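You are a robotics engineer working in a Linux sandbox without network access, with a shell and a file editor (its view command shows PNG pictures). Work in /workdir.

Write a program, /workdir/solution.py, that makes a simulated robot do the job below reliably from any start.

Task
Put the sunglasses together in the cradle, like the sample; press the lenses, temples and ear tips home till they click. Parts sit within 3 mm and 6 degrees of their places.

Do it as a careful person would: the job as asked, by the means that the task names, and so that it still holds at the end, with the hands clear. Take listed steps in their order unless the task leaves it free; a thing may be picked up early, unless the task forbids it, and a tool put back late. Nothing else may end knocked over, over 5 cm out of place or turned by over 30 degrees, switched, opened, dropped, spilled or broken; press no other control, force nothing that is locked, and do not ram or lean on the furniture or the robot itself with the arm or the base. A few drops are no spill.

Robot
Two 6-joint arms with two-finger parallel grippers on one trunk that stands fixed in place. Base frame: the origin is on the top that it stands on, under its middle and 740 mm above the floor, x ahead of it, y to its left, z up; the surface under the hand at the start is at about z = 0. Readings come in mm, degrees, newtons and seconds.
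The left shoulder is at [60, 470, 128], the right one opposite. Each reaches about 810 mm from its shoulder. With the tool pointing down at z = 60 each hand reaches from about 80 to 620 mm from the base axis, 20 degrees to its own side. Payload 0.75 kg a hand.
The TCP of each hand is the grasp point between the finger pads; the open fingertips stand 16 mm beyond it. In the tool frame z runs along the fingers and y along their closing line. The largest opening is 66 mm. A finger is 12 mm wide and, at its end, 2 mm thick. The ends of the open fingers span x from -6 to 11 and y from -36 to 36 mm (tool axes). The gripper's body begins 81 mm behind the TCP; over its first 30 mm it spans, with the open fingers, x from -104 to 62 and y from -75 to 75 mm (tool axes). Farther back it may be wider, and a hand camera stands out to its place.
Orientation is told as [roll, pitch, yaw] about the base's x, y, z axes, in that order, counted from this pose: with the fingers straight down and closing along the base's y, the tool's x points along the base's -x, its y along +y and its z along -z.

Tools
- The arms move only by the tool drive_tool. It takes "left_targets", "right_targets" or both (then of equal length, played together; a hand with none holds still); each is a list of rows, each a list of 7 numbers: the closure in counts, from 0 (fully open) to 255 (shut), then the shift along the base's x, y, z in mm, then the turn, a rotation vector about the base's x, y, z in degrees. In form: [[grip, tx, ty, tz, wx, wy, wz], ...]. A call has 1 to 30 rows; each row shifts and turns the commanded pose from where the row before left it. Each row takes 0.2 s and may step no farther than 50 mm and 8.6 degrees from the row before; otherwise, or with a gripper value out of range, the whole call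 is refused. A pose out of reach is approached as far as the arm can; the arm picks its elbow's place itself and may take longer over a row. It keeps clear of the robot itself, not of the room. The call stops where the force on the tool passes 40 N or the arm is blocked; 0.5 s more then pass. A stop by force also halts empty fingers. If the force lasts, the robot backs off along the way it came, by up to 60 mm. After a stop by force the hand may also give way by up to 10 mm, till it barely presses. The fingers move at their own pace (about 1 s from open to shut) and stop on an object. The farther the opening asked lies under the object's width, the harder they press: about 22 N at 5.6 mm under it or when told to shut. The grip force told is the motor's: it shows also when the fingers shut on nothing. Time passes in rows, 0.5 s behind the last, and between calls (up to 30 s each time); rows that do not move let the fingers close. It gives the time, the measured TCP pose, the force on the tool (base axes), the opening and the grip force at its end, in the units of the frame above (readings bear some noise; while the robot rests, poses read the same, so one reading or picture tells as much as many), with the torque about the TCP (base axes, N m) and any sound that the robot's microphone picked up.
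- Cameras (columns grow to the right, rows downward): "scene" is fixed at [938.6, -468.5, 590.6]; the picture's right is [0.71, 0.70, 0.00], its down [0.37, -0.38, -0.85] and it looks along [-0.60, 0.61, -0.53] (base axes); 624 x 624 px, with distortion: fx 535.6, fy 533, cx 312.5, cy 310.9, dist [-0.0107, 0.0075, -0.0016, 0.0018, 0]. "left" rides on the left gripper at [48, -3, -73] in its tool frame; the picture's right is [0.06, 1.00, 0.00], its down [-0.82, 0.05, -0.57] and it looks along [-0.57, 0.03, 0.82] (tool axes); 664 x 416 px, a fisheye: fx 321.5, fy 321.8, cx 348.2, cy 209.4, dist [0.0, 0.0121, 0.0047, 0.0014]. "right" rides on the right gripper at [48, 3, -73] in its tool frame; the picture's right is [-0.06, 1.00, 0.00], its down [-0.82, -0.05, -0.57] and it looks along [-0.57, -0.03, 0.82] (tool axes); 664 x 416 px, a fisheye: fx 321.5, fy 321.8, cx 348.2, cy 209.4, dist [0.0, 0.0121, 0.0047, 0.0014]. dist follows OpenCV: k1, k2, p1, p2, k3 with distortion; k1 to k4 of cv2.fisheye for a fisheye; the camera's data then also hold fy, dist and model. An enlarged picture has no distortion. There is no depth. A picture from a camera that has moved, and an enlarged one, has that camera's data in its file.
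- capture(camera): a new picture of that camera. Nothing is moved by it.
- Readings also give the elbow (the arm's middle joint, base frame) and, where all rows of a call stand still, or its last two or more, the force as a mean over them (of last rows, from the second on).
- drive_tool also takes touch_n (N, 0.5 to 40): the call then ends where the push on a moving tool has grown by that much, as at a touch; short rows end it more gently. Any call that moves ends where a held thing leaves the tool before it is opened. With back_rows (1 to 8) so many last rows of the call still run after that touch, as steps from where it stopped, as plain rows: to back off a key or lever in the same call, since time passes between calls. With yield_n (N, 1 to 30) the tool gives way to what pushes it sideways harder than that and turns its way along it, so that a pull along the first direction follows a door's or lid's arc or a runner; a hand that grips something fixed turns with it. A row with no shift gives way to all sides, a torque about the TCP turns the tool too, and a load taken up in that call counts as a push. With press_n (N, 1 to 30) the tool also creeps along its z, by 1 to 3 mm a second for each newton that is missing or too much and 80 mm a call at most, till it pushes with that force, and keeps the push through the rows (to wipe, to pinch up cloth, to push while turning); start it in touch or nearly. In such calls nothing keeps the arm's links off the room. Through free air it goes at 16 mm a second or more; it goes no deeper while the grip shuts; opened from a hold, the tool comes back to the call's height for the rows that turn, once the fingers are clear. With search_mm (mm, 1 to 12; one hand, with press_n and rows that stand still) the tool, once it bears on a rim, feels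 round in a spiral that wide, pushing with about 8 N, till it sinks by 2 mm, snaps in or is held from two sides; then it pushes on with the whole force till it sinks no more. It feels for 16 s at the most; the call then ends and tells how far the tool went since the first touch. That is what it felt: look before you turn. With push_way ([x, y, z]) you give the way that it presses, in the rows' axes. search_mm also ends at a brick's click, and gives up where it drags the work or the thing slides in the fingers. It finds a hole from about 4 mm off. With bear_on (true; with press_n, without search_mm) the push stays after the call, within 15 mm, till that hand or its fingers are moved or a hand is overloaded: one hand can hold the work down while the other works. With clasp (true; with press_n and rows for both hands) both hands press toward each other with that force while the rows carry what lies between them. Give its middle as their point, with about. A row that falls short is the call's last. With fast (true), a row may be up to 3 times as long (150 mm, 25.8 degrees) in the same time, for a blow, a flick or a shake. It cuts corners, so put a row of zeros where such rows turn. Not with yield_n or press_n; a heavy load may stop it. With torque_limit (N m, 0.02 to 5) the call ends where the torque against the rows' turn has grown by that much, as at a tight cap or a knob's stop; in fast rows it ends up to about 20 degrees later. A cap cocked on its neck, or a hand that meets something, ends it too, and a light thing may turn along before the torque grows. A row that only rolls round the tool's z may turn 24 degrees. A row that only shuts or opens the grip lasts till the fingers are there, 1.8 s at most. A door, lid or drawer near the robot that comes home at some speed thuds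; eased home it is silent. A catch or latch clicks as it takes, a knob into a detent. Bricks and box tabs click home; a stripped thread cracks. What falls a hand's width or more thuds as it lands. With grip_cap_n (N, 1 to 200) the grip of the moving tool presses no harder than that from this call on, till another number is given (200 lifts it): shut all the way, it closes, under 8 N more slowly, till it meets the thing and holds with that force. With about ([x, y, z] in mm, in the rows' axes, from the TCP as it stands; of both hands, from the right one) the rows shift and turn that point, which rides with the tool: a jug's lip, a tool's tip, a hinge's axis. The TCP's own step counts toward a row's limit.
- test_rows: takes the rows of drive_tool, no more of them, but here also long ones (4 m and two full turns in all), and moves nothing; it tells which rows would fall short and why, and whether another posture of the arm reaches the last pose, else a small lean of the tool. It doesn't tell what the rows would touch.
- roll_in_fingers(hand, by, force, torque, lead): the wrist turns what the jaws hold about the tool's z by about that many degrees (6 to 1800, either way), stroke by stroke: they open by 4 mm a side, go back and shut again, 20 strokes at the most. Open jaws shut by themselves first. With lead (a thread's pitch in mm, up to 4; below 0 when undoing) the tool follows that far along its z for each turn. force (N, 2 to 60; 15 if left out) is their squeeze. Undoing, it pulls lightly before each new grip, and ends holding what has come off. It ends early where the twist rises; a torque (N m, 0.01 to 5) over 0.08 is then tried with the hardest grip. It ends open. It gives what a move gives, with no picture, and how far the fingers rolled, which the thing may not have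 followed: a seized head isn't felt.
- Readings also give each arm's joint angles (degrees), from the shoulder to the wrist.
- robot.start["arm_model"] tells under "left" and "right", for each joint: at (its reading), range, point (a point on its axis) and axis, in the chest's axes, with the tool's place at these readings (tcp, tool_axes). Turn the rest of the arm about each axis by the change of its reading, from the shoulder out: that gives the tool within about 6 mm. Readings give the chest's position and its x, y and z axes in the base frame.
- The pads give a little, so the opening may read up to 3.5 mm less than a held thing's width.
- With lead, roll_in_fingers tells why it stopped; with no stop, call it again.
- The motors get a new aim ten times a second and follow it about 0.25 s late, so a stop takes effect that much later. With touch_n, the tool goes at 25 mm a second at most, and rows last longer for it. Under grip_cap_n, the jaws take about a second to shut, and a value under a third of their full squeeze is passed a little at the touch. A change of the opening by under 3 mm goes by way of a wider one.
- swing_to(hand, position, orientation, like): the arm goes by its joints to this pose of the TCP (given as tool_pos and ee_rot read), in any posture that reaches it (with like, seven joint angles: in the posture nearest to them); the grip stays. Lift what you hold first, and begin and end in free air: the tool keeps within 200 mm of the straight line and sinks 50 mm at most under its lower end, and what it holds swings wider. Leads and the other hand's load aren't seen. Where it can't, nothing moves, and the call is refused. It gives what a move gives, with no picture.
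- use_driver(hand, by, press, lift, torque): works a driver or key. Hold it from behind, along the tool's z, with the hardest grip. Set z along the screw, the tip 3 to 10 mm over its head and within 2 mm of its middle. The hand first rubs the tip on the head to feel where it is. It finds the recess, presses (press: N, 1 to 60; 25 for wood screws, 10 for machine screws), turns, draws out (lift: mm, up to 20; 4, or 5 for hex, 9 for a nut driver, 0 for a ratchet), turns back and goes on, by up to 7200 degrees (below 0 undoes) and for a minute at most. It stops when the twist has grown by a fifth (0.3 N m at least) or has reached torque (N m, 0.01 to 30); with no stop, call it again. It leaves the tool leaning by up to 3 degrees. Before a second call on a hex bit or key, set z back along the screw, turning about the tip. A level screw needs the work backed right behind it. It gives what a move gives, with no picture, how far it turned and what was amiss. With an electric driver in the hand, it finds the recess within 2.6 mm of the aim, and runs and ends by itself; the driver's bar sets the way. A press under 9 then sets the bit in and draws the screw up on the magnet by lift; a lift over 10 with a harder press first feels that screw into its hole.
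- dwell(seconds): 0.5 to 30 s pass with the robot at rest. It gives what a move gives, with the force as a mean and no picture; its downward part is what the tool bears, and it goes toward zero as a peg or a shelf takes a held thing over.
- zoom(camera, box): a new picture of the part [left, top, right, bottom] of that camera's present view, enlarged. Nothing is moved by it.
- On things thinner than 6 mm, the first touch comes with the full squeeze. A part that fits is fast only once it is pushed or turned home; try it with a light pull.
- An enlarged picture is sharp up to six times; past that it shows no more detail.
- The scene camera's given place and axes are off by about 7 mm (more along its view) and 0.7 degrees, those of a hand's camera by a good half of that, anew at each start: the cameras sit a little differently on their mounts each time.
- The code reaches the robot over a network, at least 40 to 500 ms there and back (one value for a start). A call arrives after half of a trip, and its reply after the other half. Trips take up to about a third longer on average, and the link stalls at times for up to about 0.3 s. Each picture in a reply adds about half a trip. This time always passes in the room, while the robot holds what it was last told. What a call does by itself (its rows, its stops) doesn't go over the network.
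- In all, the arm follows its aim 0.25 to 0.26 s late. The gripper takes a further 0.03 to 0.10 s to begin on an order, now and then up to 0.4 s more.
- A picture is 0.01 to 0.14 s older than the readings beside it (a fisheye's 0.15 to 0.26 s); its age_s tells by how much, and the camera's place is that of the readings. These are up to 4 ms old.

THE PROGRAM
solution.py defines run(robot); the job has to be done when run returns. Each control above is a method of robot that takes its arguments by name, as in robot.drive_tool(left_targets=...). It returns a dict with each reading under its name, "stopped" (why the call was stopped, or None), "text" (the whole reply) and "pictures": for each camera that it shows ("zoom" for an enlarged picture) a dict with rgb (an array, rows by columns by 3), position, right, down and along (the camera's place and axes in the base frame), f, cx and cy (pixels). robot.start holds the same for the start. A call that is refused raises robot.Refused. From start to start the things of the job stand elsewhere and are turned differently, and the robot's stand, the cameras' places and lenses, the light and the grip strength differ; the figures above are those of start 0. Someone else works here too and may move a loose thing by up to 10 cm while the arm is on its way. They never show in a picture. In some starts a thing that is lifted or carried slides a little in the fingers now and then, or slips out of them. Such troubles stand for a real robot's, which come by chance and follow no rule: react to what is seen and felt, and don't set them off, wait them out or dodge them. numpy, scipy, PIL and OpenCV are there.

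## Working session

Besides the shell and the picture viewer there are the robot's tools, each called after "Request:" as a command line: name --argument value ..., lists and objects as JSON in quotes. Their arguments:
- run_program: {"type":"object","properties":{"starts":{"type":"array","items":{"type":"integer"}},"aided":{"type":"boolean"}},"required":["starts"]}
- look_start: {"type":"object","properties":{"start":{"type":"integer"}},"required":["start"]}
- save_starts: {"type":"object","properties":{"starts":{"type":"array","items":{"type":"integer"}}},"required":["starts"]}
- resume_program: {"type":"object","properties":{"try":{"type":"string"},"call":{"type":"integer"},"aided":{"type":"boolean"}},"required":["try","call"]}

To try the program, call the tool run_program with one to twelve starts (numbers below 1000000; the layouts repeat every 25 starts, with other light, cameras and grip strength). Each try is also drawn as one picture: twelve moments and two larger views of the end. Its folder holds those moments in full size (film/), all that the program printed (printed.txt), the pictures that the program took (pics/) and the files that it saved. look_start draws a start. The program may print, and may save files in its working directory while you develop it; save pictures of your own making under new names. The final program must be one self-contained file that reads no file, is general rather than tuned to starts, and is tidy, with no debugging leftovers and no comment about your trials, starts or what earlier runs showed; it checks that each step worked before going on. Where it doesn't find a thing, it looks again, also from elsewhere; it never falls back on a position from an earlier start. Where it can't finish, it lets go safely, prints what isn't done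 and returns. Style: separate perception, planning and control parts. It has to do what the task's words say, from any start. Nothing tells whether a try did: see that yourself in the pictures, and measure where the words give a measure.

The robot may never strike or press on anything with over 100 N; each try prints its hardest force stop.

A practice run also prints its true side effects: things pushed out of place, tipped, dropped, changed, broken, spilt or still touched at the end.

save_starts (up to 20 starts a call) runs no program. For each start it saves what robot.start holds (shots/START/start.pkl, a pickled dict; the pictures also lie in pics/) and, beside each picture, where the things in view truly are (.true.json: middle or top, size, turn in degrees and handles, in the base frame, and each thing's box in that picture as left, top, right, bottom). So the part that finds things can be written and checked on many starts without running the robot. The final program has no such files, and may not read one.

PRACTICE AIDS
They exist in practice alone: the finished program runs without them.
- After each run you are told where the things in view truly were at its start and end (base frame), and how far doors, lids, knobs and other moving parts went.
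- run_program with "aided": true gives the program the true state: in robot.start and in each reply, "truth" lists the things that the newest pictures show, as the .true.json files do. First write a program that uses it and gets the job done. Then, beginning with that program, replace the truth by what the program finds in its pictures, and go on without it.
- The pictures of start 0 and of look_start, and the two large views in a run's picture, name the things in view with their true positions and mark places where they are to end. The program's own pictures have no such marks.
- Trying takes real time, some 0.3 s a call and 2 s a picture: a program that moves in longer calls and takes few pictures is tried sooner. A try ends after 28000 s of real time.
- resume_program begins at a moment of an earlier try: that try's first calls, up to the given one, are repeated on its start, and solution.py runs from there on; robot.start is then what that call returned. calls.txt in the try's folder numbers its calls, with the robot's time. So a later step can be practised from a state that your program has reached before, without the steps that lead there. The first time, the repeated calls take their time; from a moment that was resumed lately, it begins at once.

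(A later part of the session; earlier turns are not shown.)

```bash
cd /workdir; cat src/b_robot.py src/c_things.py
```

```text
# ======================================================================================
# Models: the robot.
# ======================================================================================

SIDES = ("left", "right")
OTHER_SIDE = {"left": "right", "right": "left"}
UPPER_ARM = np.array([59.55, 0.0, 300.0])
FOREARM, HAND_LENGTH = 300.0, 199.7
TOOL_DOWN = np.diag([-1.0, 1.0, -1.0])
FULL_OPENING = 66.0
FINGERTIP, FINGERTIP_HALF_WIDTH = np.array([3.5, 0.0, 16.15]), 5.0
HAND_BODY = Shape([(corners, PLAIN) for corners in (
    box((-26, 26), (-75, 75), (-112, -81)), box((-32, 32), (-38, 38), (-215, -112)),
    box((-104, -26), (-26, 26), (-138, -81)), box((26, 64), (-15, 15), (-100, -66)))])
FOREARM_BODY = Shape([(box((-FOREARM, 20), (-35, 35), (-25, 25)), PLAIN)])
MAST_BALLS = np.array([(-0.3 * max(z - 70, 0), 0, z, np.interp(z, (55, 110), (55, 26))) for z in range(15, 640, 20)])


@functools.cache
def fingers(opening):
    tip = [(-1.5, -0.13, 16.0), (8.4, -0.02, 16.37), (-1.5, 1.7, 15.8), (8.4, 1.7, 16.17)]
    root = [(-21.8, 5.6, -40), (22, 5.6, -40), (-12, 28.9, -40), (18.56, 28.9, -40)]
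    wedge, foot = np.array(tip + root), np.vstack([root, box((-26, 26), (5, 33), (-50, -81))])
    return Shape([((corners + Y * opening / 2) * (1, way, 1), colour)
                  for corners, colour in ((wedge, BLACK), (foot, PLAIN)) for way in (1, -1)])


class Linkage:
    """Kinematics of one arm as its readings tell them. Its six joints turn about z, y, y, x, y and x."""

    AXES = np.array([Z, Y, Y, X, Y, X])
    STRAIGHT_AHEAD = np.array([0, 0, np.pi / 2, 0, 0, 0])
    LINKS = [pose(), pose(None, UPPER_ARM), pose(None, X * FOREARM), pose(), pose(),
             pose(turn(Y * np.pi / 2), X * HAND_LENGTH)]

    def __init__(self, start, side):
        model, used = start["arm_model"][side], [0, 1, 3, 4, 5, 6]
        self.side = side
        self.shoulder = np.array(model["point"][1]) + Z * round(start["chest position"][2])
        self.signs = np.where(self.AXES[:, 1] == 1, 1, np.sign(model["axis"][0][2]))
        self.limits = np.sort(np.array(model["range"])[used] * self.signs[:, None], 1) * DEG

    def steps(self, q):
        """From each joint to the next, and from the last to the tool."""
        return [pose(turn(axis * angle)) @ link for axis, angle, link in zip(self.AXES, q - self.STRAIGHT_AHEAD, self.LINKS)]

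    def frames(self, q):
        """The poses of the six joints and of the tool."""
        return np.array(list(itertools.accumulate(self.steps(q), np.matmul, initial=pose(None, self.shoulder))))

    def tool(self, q):
        return self.frames(q)[6]

    def jacobian(self, q, point=(0, 0, 0)):
        """Shift of a point given in the tool's frame, and the tool's turn, for each joint's radian."""
        frames = self.frames(q)
        spin = np.einsum("jab,jb->ja", frames[:6, :3, :3], self.AXES)
        return np.vstack([np.cross(spin, carry(frames[6], point) - frames[:6, :3, 3]).T, spin.T])

    def solve(self, tool, near=None):
        """Joint angles for a tool pose, elbow up; None if it is too far."""
        reach = tool[:3, 3] - tool[:3, 2] * HAND_LENGTH - self.shoulder
        span, upper = norm(reach), norm(UPPER_ARM)
        if not 50 < span < upper + FOREARM:
            return None
        lean = np.arctan2(np.hypot(reach[0], reach[1]), reach[2])
        waist = np.arctan2(reach[1], reach[0])
        lift = lean - np.arccos((span ** 2 + upper ** 2 - FOREARM ** 2) / (2 * span * upper))
        lift -= np.arctan2(UPPER_ARM[0], UPPER_ARM[2])
        slope = lean + np.arccos((span ** 2 + FOREARM ** 2 - upper ** 2) / (2 * span * FOREARM))
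        wrist = (turn(Z * waist) @ turn(Y * (slope - np.pi / 2))).T @ tool[:3, :3] @ self.LINKS[5][:3, :3].T
        q = np.array([waist, lift, slope - lift, np.arctan2(wrist[1, 0], -wrist[2, 0]),
                      np.arccos(np.clip(wrist[0, 0], -1, 1)), np.arctan2(wrist[0, 1], wrist[0, 2])])
        return q if near is None else near + wrapped(q - near)

    def read(self, reply):
        """Joint angles of a reply; the tool's pose gives them more finely than their own readings."""
        rotation = Rotation.from_euler("xyz", reply[self.side + "_ee_rot"], degrees=True).as_matrix()
        tool = pose(rotation @ TOOL_DOWN, reply[self.side + "_tool_pos"])
        q = np.delete(reply[self.side + "_joint angles"], 2) * DEG * self.signs
        weights = np.r_[np.full(3, 1 / 0.06), np.full(9, 1 / (0.04 * DEG))]
        system = np.vstack([self.jacobian(q), np.eye(6)]) * weights[:, None]
        return q + np.linalg.lstsq(system, np.r_[difference(tool, self.tool(q)), np.zeros(6)] * weights)[0]


# ======================================================================================
# Models: the things of the job. In each, x runs to the glasses' right, y to the brow and z up.
# ======================================================================================

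RIM_CORNERS = np.array([(49.67, 10.41), (19.74, 9.42), (28.93, -8.40), (45.10, -6.85)])
LENS_MIDDLE, LENS_THICKNESS = np.array([35.0, 1.0, 2.1]), 4.8
SOCKET, SOCKET_DEPTH = np.array([68.43, 11.26, 12.9]), 7.3
PIN_FOOT, PIN_LENGTH = np.array([-3.0, 0.0, 84.95]), 17.2
CRADLE_HEIGHT, SAMPLE_HEIGHT = 14.0, 30.0


def patch(outline, height, colour):
    return stack((outline, height - 0.02), (outline, height)), colour


def cradle_solids():
    def peg(x, y):
        return stack((disc(x, y, 2.95), 0), (disc(x, y, 2.95), 3.9), (disc(x, y, 1.23), 6.9)), BLACK

    printed = rounded(np.array([(49.7, 10.56), (19.73, 9.58), (28.96, -8.5), (45.13, -6.97)]), 11.73)
    halves = paired([peg(33.99, 27.69), peg(36.99, -25.39), peg(78.77, 11.3), patch(printed, 0.3, STROKE)])
    return halves + [peg(0, -7.19), (box((-95, 95), (-42, 42), (-CRADLE_HEIGHT, -0.3)), PLAIN)]


def frame_solids():
    outer, wall, ledge = (rounded(RIM_CORNERS, radius) for radius in (13.76, 10.7, 8.16))
    block = oblong(*SOCKET[:2], 6.38, 8.36, 1.8)
    nose_pad = carry(flat_pose(9.8, 0.74, 0, 0.47), box((-0.8, 0.8), (-5, 5), (4, 10.3)))
    half = ring(wall, outer, 0.2, 5, RED) + ring(ledge, wall, 0.2, LENS_MIDDLE[2], RED)
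    half += [(stack((block, 0.2), (block, SOCKET[2] - 0.02)), RED), (nose_pad, RED),
             patch(oblong(*SOCKET[:2], 2.46, 4.48), SOCKET[2], HOLLOW)]
    return paired(half) + [(box((-7.5, 7.5), (7, 13.5), (0.5, 5)), RED)]


def lens_solids():
    edge = rounded(RIM_CORNERS - LENS_MIDDLE[:2], 9.85)
    return [patch(edge, LENS_THICKNESS, GREEN), (stack((edge, 0), (edge, LENS_THICKNESS - 0.02)), PLAIN)]


def temple_solids():
    knee, x = (oblong(0, 0, 2.49, 5.77), 41.4), PIN_FOOT[0]
    return [(box((-2, 2), (-4, 4), (0, SOCKET_DEPTH)), RED),
            (stack((oblong(0, 0, 2.87, 6.8), SOCKET_DEPTH), knee), RED),
            (stack(knee, (oblong(x, 0, 2.36, 3.2), PIN_FOOT[2])), RED),
            (box((3.56, 3.58), (-4.06, 4.06), (11.16, 31.15)), GOLD),
            (stack((disc(0, 0, 1.85), 0), (disc(0, 0, 1.85), 15.1), (disc(0, 0, 0.92), PIN_LENGTH)) + PIN_FOOT, STEEL)]


def ear_tip_solids():
    path = np.array([(0, 0), (0, 26.8), (-0.32, 33.7), (-7.05, 46.2), (-17.03, 55.25)])
    runs = unit(np.diff(path, axis=0))
    headings = np.arctan2(*(np.vstack([runs[0], runs]) + np.vstack([runs, runs[-1]])).T)
    rings = [carry(pose(turn(-X * heading), (0, *spot)), stack((disc(0, 0, radius), 0)))
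             for spot, heading, radius in zip(path, headings, (5.01, 5.01, 4.81, 4.46, 4.01))]
    return [(np.vstack(pair), BLACK) for pair in zip(rings, rings[1:])]


def tray_solids():
    return ring(oblong(0, 0, 96, 101), oblong(0, 0, 100, 105), 0, 13, PLAIN) + [(box((-96, 96), (-101, 101), (0, 3.5)), PLAIN)]


@dataclass
class Grip:
    """A way to hold a part: the tool's pose in the part, the part's width there, and how much it is disliked."""
    tool: np.ndarray
    width: float
    cost: float


def pinches(spot, headings, leans, width, cost=0.0):
    """Grips with the fingertips' lowest corner at a spot; the tool leans about its closing line."""
    grips = []
    for heading, lean in itertools.product(headings, np.unique(np.r_[leans, np.negative(leans)])):
        rotation = turn(Z * heading * DEG) @ turn(Y * lean * DEG) @ TOOL_DOWN
        position = spot + Z * FINGERTIP_HALF_WIDTH * abs(np.sin(lean * DEG)) - rotation @ FINGERTIP
        grips.append(Grip(pose(rotation, position), width, cost + (lean / max(leans)) ** 2))
    return grips


@dataclass
class Part:
    """A part goes down onto its base; it meets it with its nose, depth above its seat."""
    shape: Shape
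    base: str
    seat: np.ndarray
    nose: np.ndarray
    depth: float
    grips: list


def list_parts():
    blocks = [grip for way in (-1, 1) for grip in pinches((69.5 * way, SOCKET[1], 4), (0, 180), (0, 15, 30, 45), 16.7)]
    parts = {"frame": Part(Shape(frame_solids()), "cradle", pose(), np.zeros(3), 6.9, blocks)}
    for kind in ("lens", "temple", "ear tip"):
        for side, way in zip(SIDES, (-1, 1)):
            if kind == "lens":
                solids, base, seat, depth = lens_solids(), "frame", LENS_MIDDLE, 2.9
                grips = pinches((1.0 * way, 0.1, 2.0), 3.6 * way + np.array([0, 180]), (0, 8, 16, 24), 37.2)
            elif kind == "temple":
                solids, base, seat, depth = temple_solids(), "frame", SOCKET - Z * SOCKET_DEPTH, SOCKET_DEPTH
                leans = (0, 15, 30, 45, 60)
                grips = pinches(Z * 18, (90, 270), leans, 5.5) + pinches(Z * 18, (0, 180), leans, 13, 1.0)
            else:
                solids, base, seat, depth = ear_tip_solids(), side + " temple", PIN_FOOT, PIN_LENGTH
                grips = pinches(Z * 10, range(0, 360, 15), (0, 15, 30, 45, 60, 75), 10)
            shape = Shape(solids if way > 0 else mirrored(solids))
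            parts[f"{side} {kind}"] = Part(shape, base, pose(None, seat * (way, 1, 1)), np.zeros(3), depth, grips)
    return parts


def sample_solids():
    places, solids = {"cradle": pose()}, [(box((-90, 90), (-45, 45), (-SAMPLE_HEIGHT, -0.3)), PLAIN)]
    for name, part in PARTS.items():
        places[name] = places[part.base] @ part.seat
        solids += moved(places[name], part.shape.solids)
    return solids


PARTS = list_parts()
SHAPES = {name: part.shape for name, part in PARTS.items()} | {
    "cradle": Shape(cradle_solids()),
    "sample": Shape(sample_solids()),
    "lens tray": Shape(tray_solids() + paired([(box((30, 38), (13, 73), (3.5, 16)), PLAIN),
                                               (stack((disc(44, -44, 12), 3.5), (disc(44, -44, 12), 15.5)), PLAIN)])),
    "temple tray": Shape(tray_solids() + [(box((-70, 70), (30, 60), (3.5, 18)), PLAIN)]
                         + paired([(stack((disc(40, -40.6, 8), 3.5), (disc(40, -40.6, 8), 11.7)), PLAIN),
                                   (stack((disc(40, -40.6, 1.8), 11.7), (disc(40, -40.6, 1.8), 28)), PLAIN)]))}
TRAY_PLACES = {
    "lens tray": {"left lens": (44, -44.3, 16), "right lens": (-44, -44.3, 16)},
    "temple tray": {"left temple": (-40, 44.6, 11), "right temple": (40, 44.6, 11),
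                    "left ear tip": (-40, -40.6, 12), "right ear tip": (40, -40.6, 12)}}
```

```bash
cd /workdir; cat src/d_edges.py src/e_belief.py
```

```text
# ======================================================================================
# Perception: fitting a shape's outline to a picture.
# ======================================================================================

class Picture:
    """A camera picture with its lens model."""

    def __init__(self, data):
        self.rgb = np.ascontiguousarray(data["rgb"], np.float32)
        self.focal = np.array([data["f"], data.get("fy", data["f"])], float)
        self.centre = np.array([data["cx"], data["cy"]], float)
        self.model = data.get("model", "pinhole")
        self.dist = np.array(data.get("dist", np.zeros(5)), float)
        self.told_pose = pose(Rotation.from_matrix(np.c_[data["right"], data["down"], data["along"]]).as_matrix(),
                              data["position"])
        self.size = np.array(self.rgb.shape[1::-1])

    def project(self, points):
        """Pixels of points in the camera's frame."""
        flat = points[..., :2] / np.maximum(points[..., 2:], 1e-3)
        square = (flat ** 2).sum(-1, keepdims=True)
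        k = self.dist
        if self.model == "fisheye":
            radius = np.sqrt(square) + 1e-9
            angle = np.arctan(radius)
            flat = flat * angle / radius * np.polyval([k[3], k[2], k[1], k[0], 1], angle ** 2)
        elif self.model == "radial":
            skew = np.array([k[3], k[2]])
            flat = flat * (np.polyval([k[4], k[1], k[0], 1], square) + 2 * (flat @ skew)[..., None]) + square * skew
        return flat * self.focal + self.centre

    def holds(self, pixels, margin=0):
        return ((pixels >= margin) & (pixels <= self.size - 1 - margin)).all(-1)

    def colours(self, pixels):
        return cv2.remap(self.rgb, pixels.astype(np.float32), None, cv2.INTER_LINEAR, borderMode=cv2.BORDER_REPLICATE)


def strength_of(colour, rgb):
    """A level that is higher on a colour than round it, in any light."""
    red, green, blue = np.moveaxis(np.log(rgb + 12), -1, 0)
    redness = red + 0.6 * blue - 1.6 * green
    return np.select([colour == RED, colour == GOLD, colour == GREEN], [redness, -redness, -redness - 0.3 * red],
                     -np.maximum(red, np.maximum(green, blue)))


class Outline:
    """Points on the outline of one of the (shape, pose in the camera) pairs, where a picture should show it."""

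    def __init__(self, picture, placed, spacing=5.0):
        shape, where = placed[0]
        ends = carry(where, shape.points)[shape.edge_ends]
        sides = shape.edge_sides @ where[:3, :3].T
        facing = -np.einsum("esc,ec->es", sides, unit(ends.mean(1)))
        # At a grazing angle a glossy face mirrors the room and loses its colour.
        glossy = shape.colours[shape.edge_owners] == RED
        contour = (facing.max(1) > 0.42 * glossy) & (facing.min(1) <= 0.15 * glossy)
        contour &= shape.colours[shape.edge_owners] != PLAIN
        lengths = np.linalg.norm(unit(ends[:, 1]) - unit(ends[:, 0]), axis=1) * picture.focal[0] * contour
        marks = np.arange(spacing / 2, lengths.sum() - 1e-6, spacing)
        edge = np.searchsorted(np.cumsum(lengths), marks)
        share = ((np.cumsum(lengths)[edge] - marks) / lengths[edge])[:, None]
        points = ends[edge, 0] * (1 - share) + ends[edge, 1] * share
        inside = (points[:, 2] > 10) & picture.holds(picture.project(points), 6)
        edge, share, points = edge[inside], share[inside], points[inside]

        along = unit(ends[edge, 1] - ends[edge, 0])
        outward = unit(np.cross(along, points))
        flip = np.sign((outward * sides[edge].sum(1)).sum(1))[:, None]
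        owner, depth = shape.edge_owners[edge], np.linalg.norm(points, axis=1)
        rays = unit(unit(points) + np.array([-2, 0.5, 4])[:, None, None] * outward * flip / picture.focal[0])
        nearest, colour = self._first_hits(placed, rays.reshape(-1, 3), np.tile(owner, 3))
        nearest, alike = nearest.reshape(3, -1), colour.reshape(3, -1) == shape.colours[owner]
        free = nearest > depth * (1 - 15 / picture.focal[0]) - 0.5
        keep = (free[0] | alike[0]) & free[1:].all(0) & ~alike[1:].any(0)
        self.points = carry(inverse(where), points[keep])
        self.tangents = (along * flip)[keep] @ where[:3, :3]
        self.colours = shape.colours[owner[keep]]
        self.ends, self.share = shape.edge_ends[edge[keep]], share[keep]  # DEV

    @staticmethod
    def _first_hits(placed, rays, owners):
        nearest, colours = np.full(len(rays), np.inf), np.full(len(rays), PLAIN)
        for number, (shape, where) in enumerate(placed):
            ray, solid, depth = shape.hits(inverse(where)[:3, 3], rays @ where[:3, :3])
            depth = np.where((solid == owners[ray]) & (number == 0), np.nan, depth)
            np.fmin.at(nearest, ray, depth)
            first = depth == nearest[ray]
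            colours[ray[first]] = shape.colours[solid[first]]
        return nearest, colours

    def seen(self, picture, where):
        """The points' pixels, their outward normals, and how far each of the six motions moves them along these."""
        points = carry(where, self.points)
        pixels = picture.project(points)
        slopes = (picture.project(points + 0.01 * where[:3, :3].T[:, None]) - pixels) / 0.01
        normals = unit(np.einsum("anp,na->np", slopes, self.tangents)[:, ::-1] * (1, -1))
        shifts = np.einsum("anp,np->na", slopes, normals)
        return pixels, normals, np.c_[shifts, np.cross(self.points, shifts)]


def find_edges(picture, spots, normals, colours, reach):
    """How far along each normal the picture shows an edge of that colour, and whether it shows one."""
    span = int(np.ceil(reach.max())) + 6
    steps = np.arange(-span, span + 1)
    track = spots[:, None] + steps[None, :, None] * normals[:, None]
    aside = (normals[:, ::-1] * [1, -1])[:, None]
    rgb = sum(picture.colours(track + aside * step) for step in (-1.3, 0, 1.3)) / 3
    kind = colours[:, None]
    level = strength_of(kind, rgb)
    step_height = cv2.filter2D(level, -1, np.array([[0.2, 0.4, 0.4, 0, -0.4, -0.4, -0.2]]))
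    stroke_depth = np.minimum(level - np.roll(level, 4, 1), level - np.roll(level, -4, 1))
    strength = np.where(kind == STROKE, 1.5 * stroke_depth, np.where(kind == STEEL, np.abs(step_height), step_height))
    peak = (strength >= np.roll(strength, 1, 1)) & (strength >= np.roll(strength, -1, 1))
    near = steps / (reach[:, None] + 1)
    score = np.tanh(strength / 0.45) * (1 - 0.5 * near ** 2) * (np.abs(near) <= 1) * peak
    best, rows = score.argmax(1).clip(5, 2 * span - 5), np.arange(len(spots))
    found = (score[rows, best] > 0) & (strength[rows, best] > 0.16)

    window = rgb[rows[:, None], best[:, None] + np.arange(-5, 6)]
    contrast = window[:, 1:3].mean(1) - window[:, 8:10].mean(1)
    slope = np.maximum(np.einsum("nsc,nc->ns", window[:, 1:-2] - window[:, 2:-1], contrast), 0)
    slope = np.maximum(slope - 0.25 * slope.max(1, keepdims=True), 0)
    fine = slope @ np.arange(-3.5, 4) / (slope.sum(1) + 1e-9)
    grey = window.mean(2)
    dip = np.maximum(np.minimum(grey[:, :1], grey[:, -1:]) - grey, 0) ** 2
    fine = np.where(colours == STROKE, dip @ np.arange(-5, 6) / (dip.sum(1) + 1e-9), fine)
    return steps[best] + fine, found


def likely_shifts(picture, spots, normals, colours, reach, count=3):
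    """The shifts of a whole outline, up to reach pixels, that best lay it on edges of its colours."""
    scale = max(1.0, reach / 40)
    span = int(reach / scale) + 1
    score = np.zeros((2 * span + 1,) * 2, np.float32)
    for colour in set(colours) - {STEEL}:
        rgb = cv2.erode(picture.rgb, np.ones((int(scale) | 1,) * 2)) if colour == STROKE else picture.rgb
        small = cv2.resize(rgb, None, fx=1 / scale, fy=1 / scale, interpolation=cv2.INTER_AREA)
        level = cv2.GaussianBlur(strength_of(np.array(colour), small), (0, 0), 0.9)
        level = np.pad(level, span + 1, mode="edge")
        down, right = np.gradient(level)
        bends = np.gradient(down)[0], *np.gradient(right)
        for (x, y), (nx, ny) in zip(((spots[colours == colour] + 0.5) / scale).astype(int) + 1, normals[colours == colour]):
            window = np.s_[y:y + 2 * span + 1, x:x + 2 * span + 1]
            if colour == STROKE:
                fall = -4 * (ny * ny * bends[0][window] + 2 * nx * ny * bends[1][window] + nx * nx * bends[2][window])
            else:
                fall = -nx * right[window] - ny * down[window] - np.abs(ny * right[window] - nx * down[window])
            score += np.clip(fall / 0.12, 0, 1)
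    steps = np.stack(np.meshgrid(*[np.arange(-span, span + 1)] * 2), -1)
    score *= 1 - 0.2 * (steps ** 2).sum(-1) / span ** 2
    peaks = (score == cv2.dilate(score, np.ones((7, 7)))) & (score >= 0.6 * score.max())
    return steps[peaks][np.argsort(-score[peaks])[:count]] * scale


class Fit:
    """A shape's pose in the camera as a picture shows it, found from a guess and that guess's covariance."""

    EDGE_NOISE = 1.5

    def __init__(self, picture, placed, covariance):
        self.picture, self.covariance = picture, covariance
        (self.shape, self.guess), self.others = placed[0], placed[1:]
        self.twist, self.information, self.support = np.zeros(6), np.zeros((6, 6)), 0.0
        self.outline = outline = Outline(picture, placed)
        self.in_view = len(outline.points) >= 12
        if not self.in_view:
            return
        pixels, normals, slopes = outline.seen(picture, self.guess)
        centre = outline.points.mean(0)
        spot = picture.project(carry(self.guess, centre))
        drift = np.array([picture.project(carry(nudged(self.guess, step), centre)) - spot for step in 1e-4 * np.eye(6)]).T / 1e-4
        scatter = drift @ covariance @ drift.T
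        reach = min(3 * np.sqrt(np.linalg.eigvalsh(scatter)[-1]), 280)
        gain = covariance @ drift.T @ np.linalg.inv(scatter + np.eye(2) * (2 + reach / 60) ** 2)
        for shift in likely_shifts(picture, pixels, normals, outline.colours, reach + 4):
            twist, information, support = self._settle(outline, gain @ shift, covariance - gain @ drift @ covariance)
            if support >= self.support:
                self.twist, self.information, self.support = twist, information, support
            if support > 0.8:
                break

    def polish(self, others):
        """Fit again, with the outline of the pose found among the other things' new poses."""
        self.outline = Outline(self.picture, [(self.shape, nudged(self.guess, self.twist))] + others)
        self.in_view = len(self.outline.points) >= 12
        if self.in_view:
            doubt = np.linalg.inv(np.linalg.inv(self.covariance) + self.information / 50)
            self.twist, self.information, self.support = self._settle(self.outline, self.twist, doubt)

    def _settle(self, outline, twist, doubt):
        prior = np.linalg.inv(self.covariance)
        pixels, normals, slopes = outline.seen(self.picture, nudged(self.guess, twist))
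        reach = np.minimum(2.5 * np.sqrt(((slopes @ doubt) * slopes).sum(1)), 50) + 4
        while True:
            offsets, found = find_edges(self.picture, pixels, normals, outline.colours, reach)
            edges = pixels + normals * offsets[:, None]
            for strictness in (1.2, 2, 2.5):
                misses = ((edges - pixels) * normals).sum(1)
                weights = found / (1 + (strictness * misses / reach) ** 2) ** 2 / (self.EDGE_NOISE * reach / 3) ** 2
                information = slopes.T @ (slopes * weights[:, None])
                twist = twist + np.linalg.solve(information + prior, slopes.T @ (weights * misses) - prior @ twist)
                pixels, normals, slopes = outline.seen(self.picture, nudged(self.guess, twist))
            if reach.max() <= 3:
                slack = 0.8 + 0.15 * np.linalg.norm(slopes[:, :3], axis=1)
                agree = found & (np.abs(((edges - pixels) * normals).sum(1)) < slack)
                return twist, information, agree.sum() / max(self.picture.holds(pixels, 3).sum(), 0.6 * len(agree))
            reach = np.maximum(reach * 0.65, 3)


# ======================================================================================
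# Perception: a Kalman filter over the things' poses and the errors of the robot's readings.
# ======================================================================================

class Estimate:
    """A pose, and how each of the unknowns moves it along its own axes."""

    def __init__(self, frame, slopes):
        self.pose, self.slopes = frame, slopes

    def __matmul__(self, other):
        if isinstance(other, Estimate):
            return Estimate(self.pose @ other.pose, adjoint(inverse(other.pose)) @ self.slopes + other.slopes)
        return Estimate(self.pose @ other, adjoint(inverse(other)) @ self.slopes)

    def inverse(self):
        return Estimate(inverse(self.pose), -adjoint(self.pose) @ self.slopes)


class Belief:
    """Named poses with one covariance for them all."""

    def __init__(self):
        self.poses, self.slots, self.covariance = {}, {}, np.zeros((0, 0))

    def __getitem__(self, name):
        return Estimate(self.poses[name], np.eye(6, len(self.covariance), self.slots[name].start))

    def assume(self, name, frame, deviations):
        """Set a pose afresh, forgetting what was known of it."""
        if name not in self.slots:
            self.slots[name] = slice(len(self.covariance), len(self.covariance) + 6)
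            self.covariance = np.pad(self.covariance, (0, 6))
        self.poses[name] = frame
        self.covariance[self.slots[name]] = self.covariance[:, self.slots[name]] = 0
        self.loosen(name, deviations)

    def derive(self, name, estimate):
        """Set a pose to one that follows from the others."""
        self.poses[name] = estimate.pose
        self.covariance[self.slots[name]] = estimate.slopes @ self.covariance
        self.covariance[:, self.slots[name]] = self.covariance @ estimate.slopes.T

    def loosen(self, name, deviations, about=np.eye(4)):
        """Add doubt to a pose, along the axes of a frame given in it."""
        root = adjoint(about) * deviations
        self.covariance[self.slots[name], self.slots[name]] += root @ root.T

    def doubt(self, estimate):
        return estimate.slopes @ self.covariance @ estimate.slopes.T

    def learn(self, estimate, fit):
        """Take in a fit that began at this estimate."""
        cross = self.covariance @ estimate.slopes.T
        change = cross @ np.linalg.solve(fit.covariance, fit.twist)
        self.covariance -= cross @ fit.information @ np.linalg.solve(np.eye(6) + fit.covariance @ fit.information, cross.T)
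        self.covariance = (self.covariance + self.covariance.T) / 2
        self.poses = {name: nudged(frame, change[self.slots[name]]) for name, frame in self.poses.items()}

    def copy(self):
        other = Belief()
        other.poses, other.slots, other.covariance = dict(self.poses), dict(self.slots), self.covariance.copy()
        return other
```

```bash
cd /workdir; cat src/f_world.py src/g_eyes.py
```

```text
class World:
    """Where the hands, the cameras and the things truly are. Each thing is placed in its parent:
    another thing, a hand, or the table (None)."""

    JOINT_DOUBTS = [spread((6, 4, 1), (0.3, 0.3, 1)), spread(0.1, (0.1, 0.3, 0)), spread(0.1, (0.1, 0.6, 0.1)),
                    spread(0.1, (3, 0.1, 0.1)), spread(0.1, (0, 2, 0.1)), spread(0.1, (2.5, 0, 0.1))]

    def __init__(self, start):
        self.linkages = {side: Linkage(start, side) for side in SIDES}
        self.belief, self.parents, self.joints, self.openings = Belief(), {}, {}, {}
        self.note(start)
        for side in SIDES:
            for joint, deviations in enumerate(self.JOINT_DOUBTS):
                self.belief.assume((side, joint), pose(), deviations)
            mount = inverse(self.linkages[side].tool(self.joints[side])) @ Picture(start["pictures"][side]).told_pose
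            self.belief.assume((side, "camera"), mount, spread(3.5, 0.35))
        self.belief.assume(("scene", "camera"), Picture(start["pictures"]["scene"]).told_pose, spread((7, 7, 20), 0.7))
        self.belief.assume("shake", pose(), spread(0, 0))

    def note(self, reply):
        for side in SIDES:
            self.joints[side] = self.linkages[side].read(reply)
            self.openings[side] = round(reply[side + "_gripper_width"], 1)

    def tool(self, side, q=None):
        """The true pose of a tool at these joint readings."""
        linkage = self.linkages[side]
        frame = pose(None, linkage.shoulder)
        for joint, step in enumerate(linkage.steps(self.joints[side] if q is None else q)):
            frame = frame @ self.belief.poses[side, joint] @ step
        return frame

    def solve(self, side, tool, near=None):
        """The joint readings at which a tool truly has this pose; None if it is too far."""
        linkage = self.linkages[side]
        offsets = np.array([turn_vector(self.belief.poses[side, joint]) @ axis for joint, axis in enumerate(linkage.AXES)])
        q = linkage.solve(tool, near)
        for _ in range(3):
            if q is None:
                return None
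            q = linkage.solve(tool @ inverse(self.tool(side, q - offsets)) @ linkage.tool(q), q)
        return None if q is None else q - offsets

    def estimate(self, name):
        """The pose of a thing or a hand in the base frame."""
        if name in self.parents:
            return self.estimate(self.parents[name]) @ self.belief[name]
        result = Estimate(pose(), np.zeros((6, len(self.belief.covariance))))
        if name is not None:
            result = result @ pose(None, self.linkages[name].shoulder)
            for joint, step in enumerate(self.linkages[name].steps(self.joints[name])):
                result = result @ self.belief[name, joint] @ step
        return result

    def pose(self, name):
        if name in self.parents:
            return self.pose(self.parents[name]) @ self.belief.poses[name]
        return pose() if name is None else self.tool(name)

    def seat(self, name):
        return self.pose(PARTS[name].base) @ PARTS[name].seat

    def camera(self, name):
        return self.estimate(name if name in SIDES else None) @ self.belief[name, "camera"] @ self.belief["shake"]

    def put(self, name, parent, frame, deviations):
        self.parents[name] = parent
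        self.belief.assume(name, frame, deviations)

    def attach(self, name, parent):
        """From now on a thing moves with this parent."""
        self.belief.derive(name, self.estimate(parent).inverse() @ self.estimate(name))
        self.parents[name] = parent

    def load(self, side):
        return next((name for name, parent in self.parents.items() if parent == side), None)

    def bodies(self):
        """All that may stand in a camera's view, as shapes with their poses."""
        result = {name: (SHAPES[name], self.pose(name)) for name in self.parents}
        for side in SIDES:
            tool, frames = self.tool(side), self.linkages[side].frames(self.joints[side])
            result[side] = fingers(self.openings[side]), tool
            result[side, "hand"] = HAND_BODY, tool
            result[side, "forearm"] = FOREARM_BODY, frames[3]
        return result


class Eyes:
    """Takes enlarged pictures of things and corrects the world by them."""

    LEAST_SUPPORT = 0.5

    def __init__(self, robot, world):
        self.robot, self.world = robot, world
        self.views = {name: Picture(data) for name, data in robot.start["pictures"].items()}

    def enlarge(self, camera, points, margin):
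        """A picture that reaches a margin beyond those points that are in view; None if none is."""
        view, local = self.views[camera], carry(inverse(self.world.camera(camera).pose), points)
        local = local[(local[:, 2] > 0.62 * np.linalg.norm(local, axis=1)) & view.holds(view.project(local))]
        if len(local) == 0:
            return None
        flat = local[:, :2] / local[:, 2:]
        middle = (flat.min(0) + flat.max(0)) / 2
        half = max(np.ptp(flat, axis=0).max() / 2 + margin / local[:, 2].mean(), view.size[0] / view.focal[0] / 12)
        corners = np.sort(view.project(np.c_[oblong(*middle, half, half), np.ones(4)]), axis=0)
        frame = corners[1:3].clip(0, view.size).ravel().tolist()
        self.world.note(self.robot.dwell(seconds=0.5))
        return Picture(self.robot.zoom(camera=camera, box=frame)["pictures"]["zoom"])

    def study(self, camera, picture, names):
        """Fit things to a picture. Tells for each whether it was found; None if it was hidden."""
        self.world.belief.assume("shake", pose(), spread(0.06, 0.05))
        return {name: self._fit(camera, picture, name) for name in names}

    def _placed(self, camera, name):
        eye, bodies = inverse(self.world.camera(camera).pose), self.world.bodies()
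        bodies.pop((camera, "hand"), None)
        return [(shape, eye @ frame) for shape, frame in [bodies.pop(name), *bodies.values()]]

    def _fit(self, camera, picture, name):
        world, placed = self.world, self._placed(camera, name)
        shape, where = placed[0]
        middle = shape.centres.mean(0)
        ray = middle - inverse(where)[:3, 3]
        world.belief.assume("misfit", pose(), spread(0, 0))
        world.belief.loosen("misfit", spread((0.05, 0.05, 0.003 * norm(ray)), (0.25, 0.25, 0.08)), pose(facing(ray), middle))
        estimate = world.camera(camera).inverse() @ world.estimate(name) @ world.belief["misfit"]
        fit = Fit(picture, placed, world.belief.doubt(estimate))
        if not fit.in_view:
            return None
        before = world.belief.copy()
        world.belief.learn(estimate, fit)
        fit.polish(self._placed(camera, name)[1:])
        world.belief = before
        self.last_fit = fit  # DEV
        if fit.support < self.LEAST_SUPPORT:
            return False
        world.belief.learn(estimate, fit)
        return True

    def look(self, camera, names, points=None, margin=10.0):
        """Take a picture of things, or of some points on them, and study it."""
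        if points is None:
            points = np.vstack([carry(self.world.pose(name), SHAPES[name].points) for name in names if name in SHAPES])
        picture = self.enlarge(camera, points, margin)
        return self.study(camera, picture, names) if picture else dict.fromkeys(names)
```

```bash
cd /workdir; cat src/h_plan.py src/k_arm.py
```

```text
# ======================================================================================
# Planning: free room, routes and grips.
# ======================================================================================

ROUTE_MARGIN = 16.0
REAR_LIMIT = -150.0


class Room:
    """The free room of one arm, among the things as they stand now."""

    def __init__(self, world, side, without=(), other_arm=True):
        self.world, self.side, self.linkage = world, side, world.linkages[side]
        self.load = world.load(side)
        names = [name for name in world.parents if name != self.load and name not in without]
        balls = [MAST_BALLS] + [np.pad(carry(world.pose(name), SHAPES[name].cloud), ((0, 0), (0, 1))) for name in names]
        if other_arm:
            balls.append(arm_balls(world, OTHER_SIDE[side], world.joints[OTHER_SIDE[side]]))
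        self.balls = np.vstack(balls)

    def allows(self, q):
        """Whether the joints keep off their limits and the arm off its singular postures."""
        if q is None:
            return False
        low, high = self.linkage.limits.T
        inside = (q > low + 5 * DEG).all() and (q < high - 5 * DEG).all()
        return inside and q[2] > 35 * DEG and abs(q[3]) < 125 * DEG and q[4] > 20 * DEG

    def gaps(self, q, opening):
        """How far the fingers, and the rest of the arm, keep from everything."""
        tool, joints = self.world.tool(self.side, q), self.linkage.frames(q)[:, :3, 3]
        own = np.c_[np.vstack([joints[0] - np.outer((100, 55), Z), np.linspace(joints[1], joints[2], 7)[:5]]),
                    (85, 62, 55, 45, 30, 30, 30)]
        balls = np.vstack([own, self.balls])
        local = carry(inverse(tool), balls[:, :3])
        square = (local ** 2).sum(1)
        gaps = []
        for shape, near in ((fingers(round(opening)), square < 140 ** 2), (HAND_BODY, (square < 260 ** 2) & (local[:, 2] < -25))):
            near |= balls[:, 3] > 0
            corners = carry(tool, shape.points).min(0)
            gaps.append(min((shape.distances(local[near]) - balls[near, 3]).min(), corners[2], corners[0] - REAR_LIMIT))
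        high = self.balls[self.balls[:, 2] > 45]
        forearm, offsets = unit(joints[3] - joints[2]), high[:, :3] - joints[2]
        offsets -= np.outer((offsets @ forearm).clip(0, FOREARM), forearm)
        return gaps[0], min(gaps[1], (np.linalg.norm(offsets, axis=1) - high[:, 3]).min() - 42, joints[2, 0] - REAR_LIMIT)

    def gap(self, q):
        """The least gap of the arm and its load."""
        gap = min(self.gaps(q, self.world.openings[self.side]))
        if self.load:
            frame = self.world.tool(self.side, q) @ self.world.belief.poses[self.load]
            corners, local = SHAPES[self.load].points, carry(inverse(frame), self.balls[:, :3])
            outside = np.linalg.norm(local - local.clip(corners.min(0), corners.max(0)), axis=1)
            gap = min(gap, (outside - self.balls[:, 3]).min(), carry(frame, corners)[:, 2].min() - 10)
        return gap

    def route(self, start, goal):
        """Joint angles to pass through on a free way, or None."""
        margins = [min(self.gap(q) - 2, ROUTE_MARGIN) for q in (start, goal)]

        def free(first, last):
            shares = np.linspace(0, 1, int(sweep(first, last) / 18) + 2)
            for share in shares[np.argsort(np.arange(len(shares)) * 0.618 % 1)]:
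                q = first + share * (last - first)
                margin = min(ROUTE_MARGIN + 8, margins[0] + sweep(start, q) / 12, margins[1] + sweep(q, goal) / 12)
                if self.gap(q) < margin:
                    return False
            return True

        for rise in (0, 3, 6, 10, 15, 21, 28, 36):
            up = np.array([0, -rise * DEG, 0, 0, 0, 0])
            for way in ([start, (start + goal) / 2 + up, goal], [start, start + up, goal + up, goal]):
                if all(free(*leg) for leg in itertools.pairwise(way)):
                    return way
        return self._explore(start, goal, free)

    def _explore(self, start, goal, free):
        """Grow a tree of free legs from each end till they meet."""
        chance, trees = np.random.default_rng(0), ([[start]], [[goal]])
        for _ in range(400):
            q = start + (goal - start) * chance.uniform(0, 1, 6) + chance.normal((0, -12, 0, 0, 0, 0), 18) * DEG
            if self.allows(q) and self.gap(q) > ROUTE_MARGIN:
                nearest = [min(tree, key=lambda way: sweep(way[-1], q)) for tree in trees]
                joined = [free(way[-1], q) for way in nearest]
                if all(joined):
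                    return nearest[0] + [q] + nearest[1][::-1]
                for tree, way in itertools.compress(zip(trees, nearest), joined):
                    tree.append(way + [q])
        return None


def sweep(first, last):
    """About how far the hand's corners travel between two postures."""
    return norm((last - first) * (550, 550, 420, 170, 230, 110))


def arm_balls(world, side, q):
    """Balls that enclose an arm."""
    joints = world.linkages[side].frames(q)[:, :3, 3]
    links = np.vstack([np.linspace(joints[1], joints[2], 8), np.linspace(joints[2], joints[3], 8)])
    hand = np.array([(0, 0, -160, 50), (-65, 0, -110, 55), (45, 0, -85, 30)]
                    + [(0, way * y, z, radius) for way in (-1, 1) for y, z, radius in ((40, -95, 50), (42, -45, 38), (30, -5, 30))])
    return np.vstack([np.c_[links, np.full(16, 48)], np.c_[carry(world.tool(side, q), hand[:, :3]), hand[:, 3]]])


@dataclass
class Transfer:
    """How one arm takes a part from where it is to a goal."""
    side: str
    grip: Grip
    retreat: float
    cost: float


def strain(q, tool):
    """How badly a posture suits fine work: stretched, near the straight wrist, or leaning across the arm."""
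    across = tool[:3, 2] @ (-np.sin(q[0]), np.cos(q[0]), 0)
    return (28 * DEG / (q[2] - 11 * DEG)) ** 3 + (22 * DEG / q[4]) ** 3 + 2 * across ** 2 + 0.2 * (q[5] / np.pi) ** 4


def plan_transfers(world, name, goal, sides=SIDES):
    """The transfers that reach and keep clear, the best first."""
    part, origin, options = PARTS[name], world.pose(name), []
    rooms = {side: Room(world, side, [name], other_arm=False) for side in sides}
    for side, grip in itertools.product(sides, part.grips):
        tools = [origin @ grip.tool, goal @ grip.tool]
        postures = [world.linkages[side].solve(tool) for tool in tools]
        if all(map(rooms[side].allows, postures)):
            retreat = FINGERTIP[2] + 30 - max(carry(inverse(grip.tool), part.shape.points)[:, 2].min(), -70)
            cost = grip.cost + 0.3 * strain(postures[0], tools[0]) + strain(postures[1], tools[1])
            options.append(Transfer(side, grip, retreat, cost))
    for option in sorted(options, key=lambda option: option.cost):
        room, grip = rooms[option.side], option.grip
        if HAND_BODY.distances(carry(inverse(grip.tool), part.shape.cloud)).min() < 8:
            continue
        stations = []
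        for place, slack in ((origin, 6), (goal, 2)):
            tool = place @ grip.tool
            stations += [(tool, slack), (shifted(tool, Z * (part.depth + 20)), 0)]
            stations += [(shifted(tool, -share * option.retreat * tool[:3, 2]), 14) for share in (0.5, 1)]
        near = None
        for tool, slack in stations:
            near = world.solve(option.side, tool, None if slack in (2, 6) else near)
            if not room.allows(near) or (np.array(room.gaps(near, grip.width + slack)) < (-0.3, 10)).any():
                break
        else:
            yield option


# ======================================================================================
# Control: one arm.
# ======================================================================================

class Trouble(Exception):
    """A step has not worked."""


class Arm:
    """The joints are soft: each rests off its aim by a sag, and by a band of friction against its motion."""

    BANDS = np.array([0.25, 0.57, 0.43, 0.12, 0.06, 0.35]) * DEG

    def __init__(self, robot, world, side):
        self.robot, self.world, self.side, self.linkage = robot, world, side, world.linkages[side]
        self.closure, self.sag = 0, np.array([0, -0.9, -0.4, 0, 0, 0]) * DEG
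        self.aim = self.joints + self.sag

    @property
    def joints(self):
        return self.world.joints[self.side]

    def anchor(self):
        """Make the robot's commanded pose the known aim."""
        tool = self.linkage.tool(self.aim)
        angles = Rotation.from_matrix(tool[:3, :3] @ TOOL_DOWN).as_euler("xyz", degrees=True)
        self.world.note(self.robot.swing_to(hand=self.side, position=tool[:3, 3].tolist(), orientation=angles.tolist()))

    def drive(self, aims, **options):
        """Run a row for each of these joint aims."""
        for first in range(0, len(aims), 30):
            tools = [self.linkage.tool(q) for q in [self.aim, *aims[first:first + 30]]]
            rows = [[self.closure, *(difference(after, before) / spread(1, 1)).tolist()] for before, after in itertools.pairwise(tools)]
            reply = self.robot.drive_tool(**{self.side + "_targets": rows}, **options)
            self.world.note(reply)
            self.aim = aims[first + len(rows) - 1]
            if reply["stopped"] or "out of reach" in reply["text"]:
                self.aim = self.joints + self.sag
                break
        return reply

    def follow(self, postures, **options):
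        """Pass through postures, a row for each, leading every joint by its friction."""
        leads = [(self.aim - self.joints - self.sag).clip(-self.BANDS, self.BANDS)]
        for step in np.diff([self.joints, *postures], axis=0):
            leads.append((leads[-1] + 4 * step).clip(-self.BANDS, self.BANDS))
        return self.drive(postures + self.sag + leads[1:], **options)

    def shift(self, steps, **options):
        """Shift the commanded pose, a row for each step. Without a turn the wrist keeps steady."""
        tool = self.linkage.tool(self.aim)
        return self.drive([self.linkage.solve(shifted(tool, way), self.aim) for way in np.cumsum(steps, axis=0)], **options)

    def nudge(self, way, point):
        """Move a point of the tool by a few mm, in free air."""
        before, chance = self.joints, np.random.default_rng(0)
        slack = (self.aim - before - self.sag).clip(-self.BANDS, self.BANDS)
        to_joints, to_point = np.linalg.inv(self.linkage.jacobian(self.aim))[:, :3], self.linkage.jacobian(before, point)[:3]
        best, noise = np.zeros(3), 0.7 * np.vstack([np.eye(3), -np.eye(3)])[:, None]
        for size in (5, 1.5, 0.5):
            steps = best + chance.normal(0, size, (600, 3))
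            pulls = slack + (steps + noise) @ to_joints.T
            misses = (pulls - pulls.clip(-0.9 * self.BANDS, 0.9 * self.BANDS)) @ to_point.T - way
            best = steps[((misses ** 2).mean(0) + 0.004 * steps ** 2).sum(1).argmin()]
        self.shift([best])
        slack, moved_by = self.aim - self.joints - self.sag, self.joints - before
        self.sag = self.sag + 0.6 * (slack - np.where(abs(moved_by) > 0.1 * DEG, np.sign(moved_by) * self.BANDS, slack.clip(-self.BANDS, self.BANDS)))
        return best

    def travel(self, goal):
        """Go to a posture by a free route."""
        way = Room(self.world, self.side).route(self.joints, goal)
        if way is None:
            raise Trouble(f"the {self.side} arm has no free way")
        fine = np.vstack([np.linspace(first, last, int(sweep(first, last) / 8) + 2) for first, last in itertools.pairwise(way)])
        steps = np.array([difference(*pair) for pair in itertools.pairwise(map(self.linkage.tool, fine))]) / spread(38, 7)
        times = np.r_[0, np.cumsum(np.linalg.norm(steps.reshape(-1, 2, 3), axis=2).max(1))]
        marks = np.r_[np.arange(0.5, times[-1] - 0.5), max(times[-1] - 0.3, 0), times[-1]]
        self.follow(np.array([np.interp(marks, times, joint) for joint in fine.T]).T)

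    def posture(self, tool):
        q = self.world.solve(self.side, tool, self.joints)
        if q is None:
            raise Trouble(f"a place is out of the {self.side} arm's reach")
        return q

    def glide(self, goal, stride=10.0, **options):
        """Take the tool straight to a pose."""
        start = self.world.tool(self.side)
        way = difference(goal, start)
        count = int(max(norm(way[:3]) / stride, norm(way[3:]) / (5 * DEG))) + 1
        tools = [pose(turn(step[3:]) @ start[:3, :3], start[:3, 3] + step[:3]) for step in np.linspace(0, way, count + 1)[1:]]
        return self.follow(np.array([self.posture(tool) for tool in tools]), **options)

    def settle(self, goal, point=FINGERTIP, tolerance=0.7, tries=8):
        """Bring a point of the tool to its place, in free air."""
        self.glide(goal)
        self.sag = self.sag + self.posture(goal) - self.joints
        for _ in range(tries):
            miss = carry(goal, point) - carry(self.world.tool(self.side), point)
            print('   settle', miss.round(2), ((self.aim - self.joints - self.sag) / DEG).round(2), (self.sag / DEG).round(2))  # DEV
            if norm(miss / tolerance) < 1:
                return True
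            print('      step', self.nudge(miss, point))
        return False

    def open_to(self, opening):
        self.closure = int(np.clip(round(255 * (1 - opening / FULL_OPENING)), 0, 255))
        return self.drive([self.aim])
```

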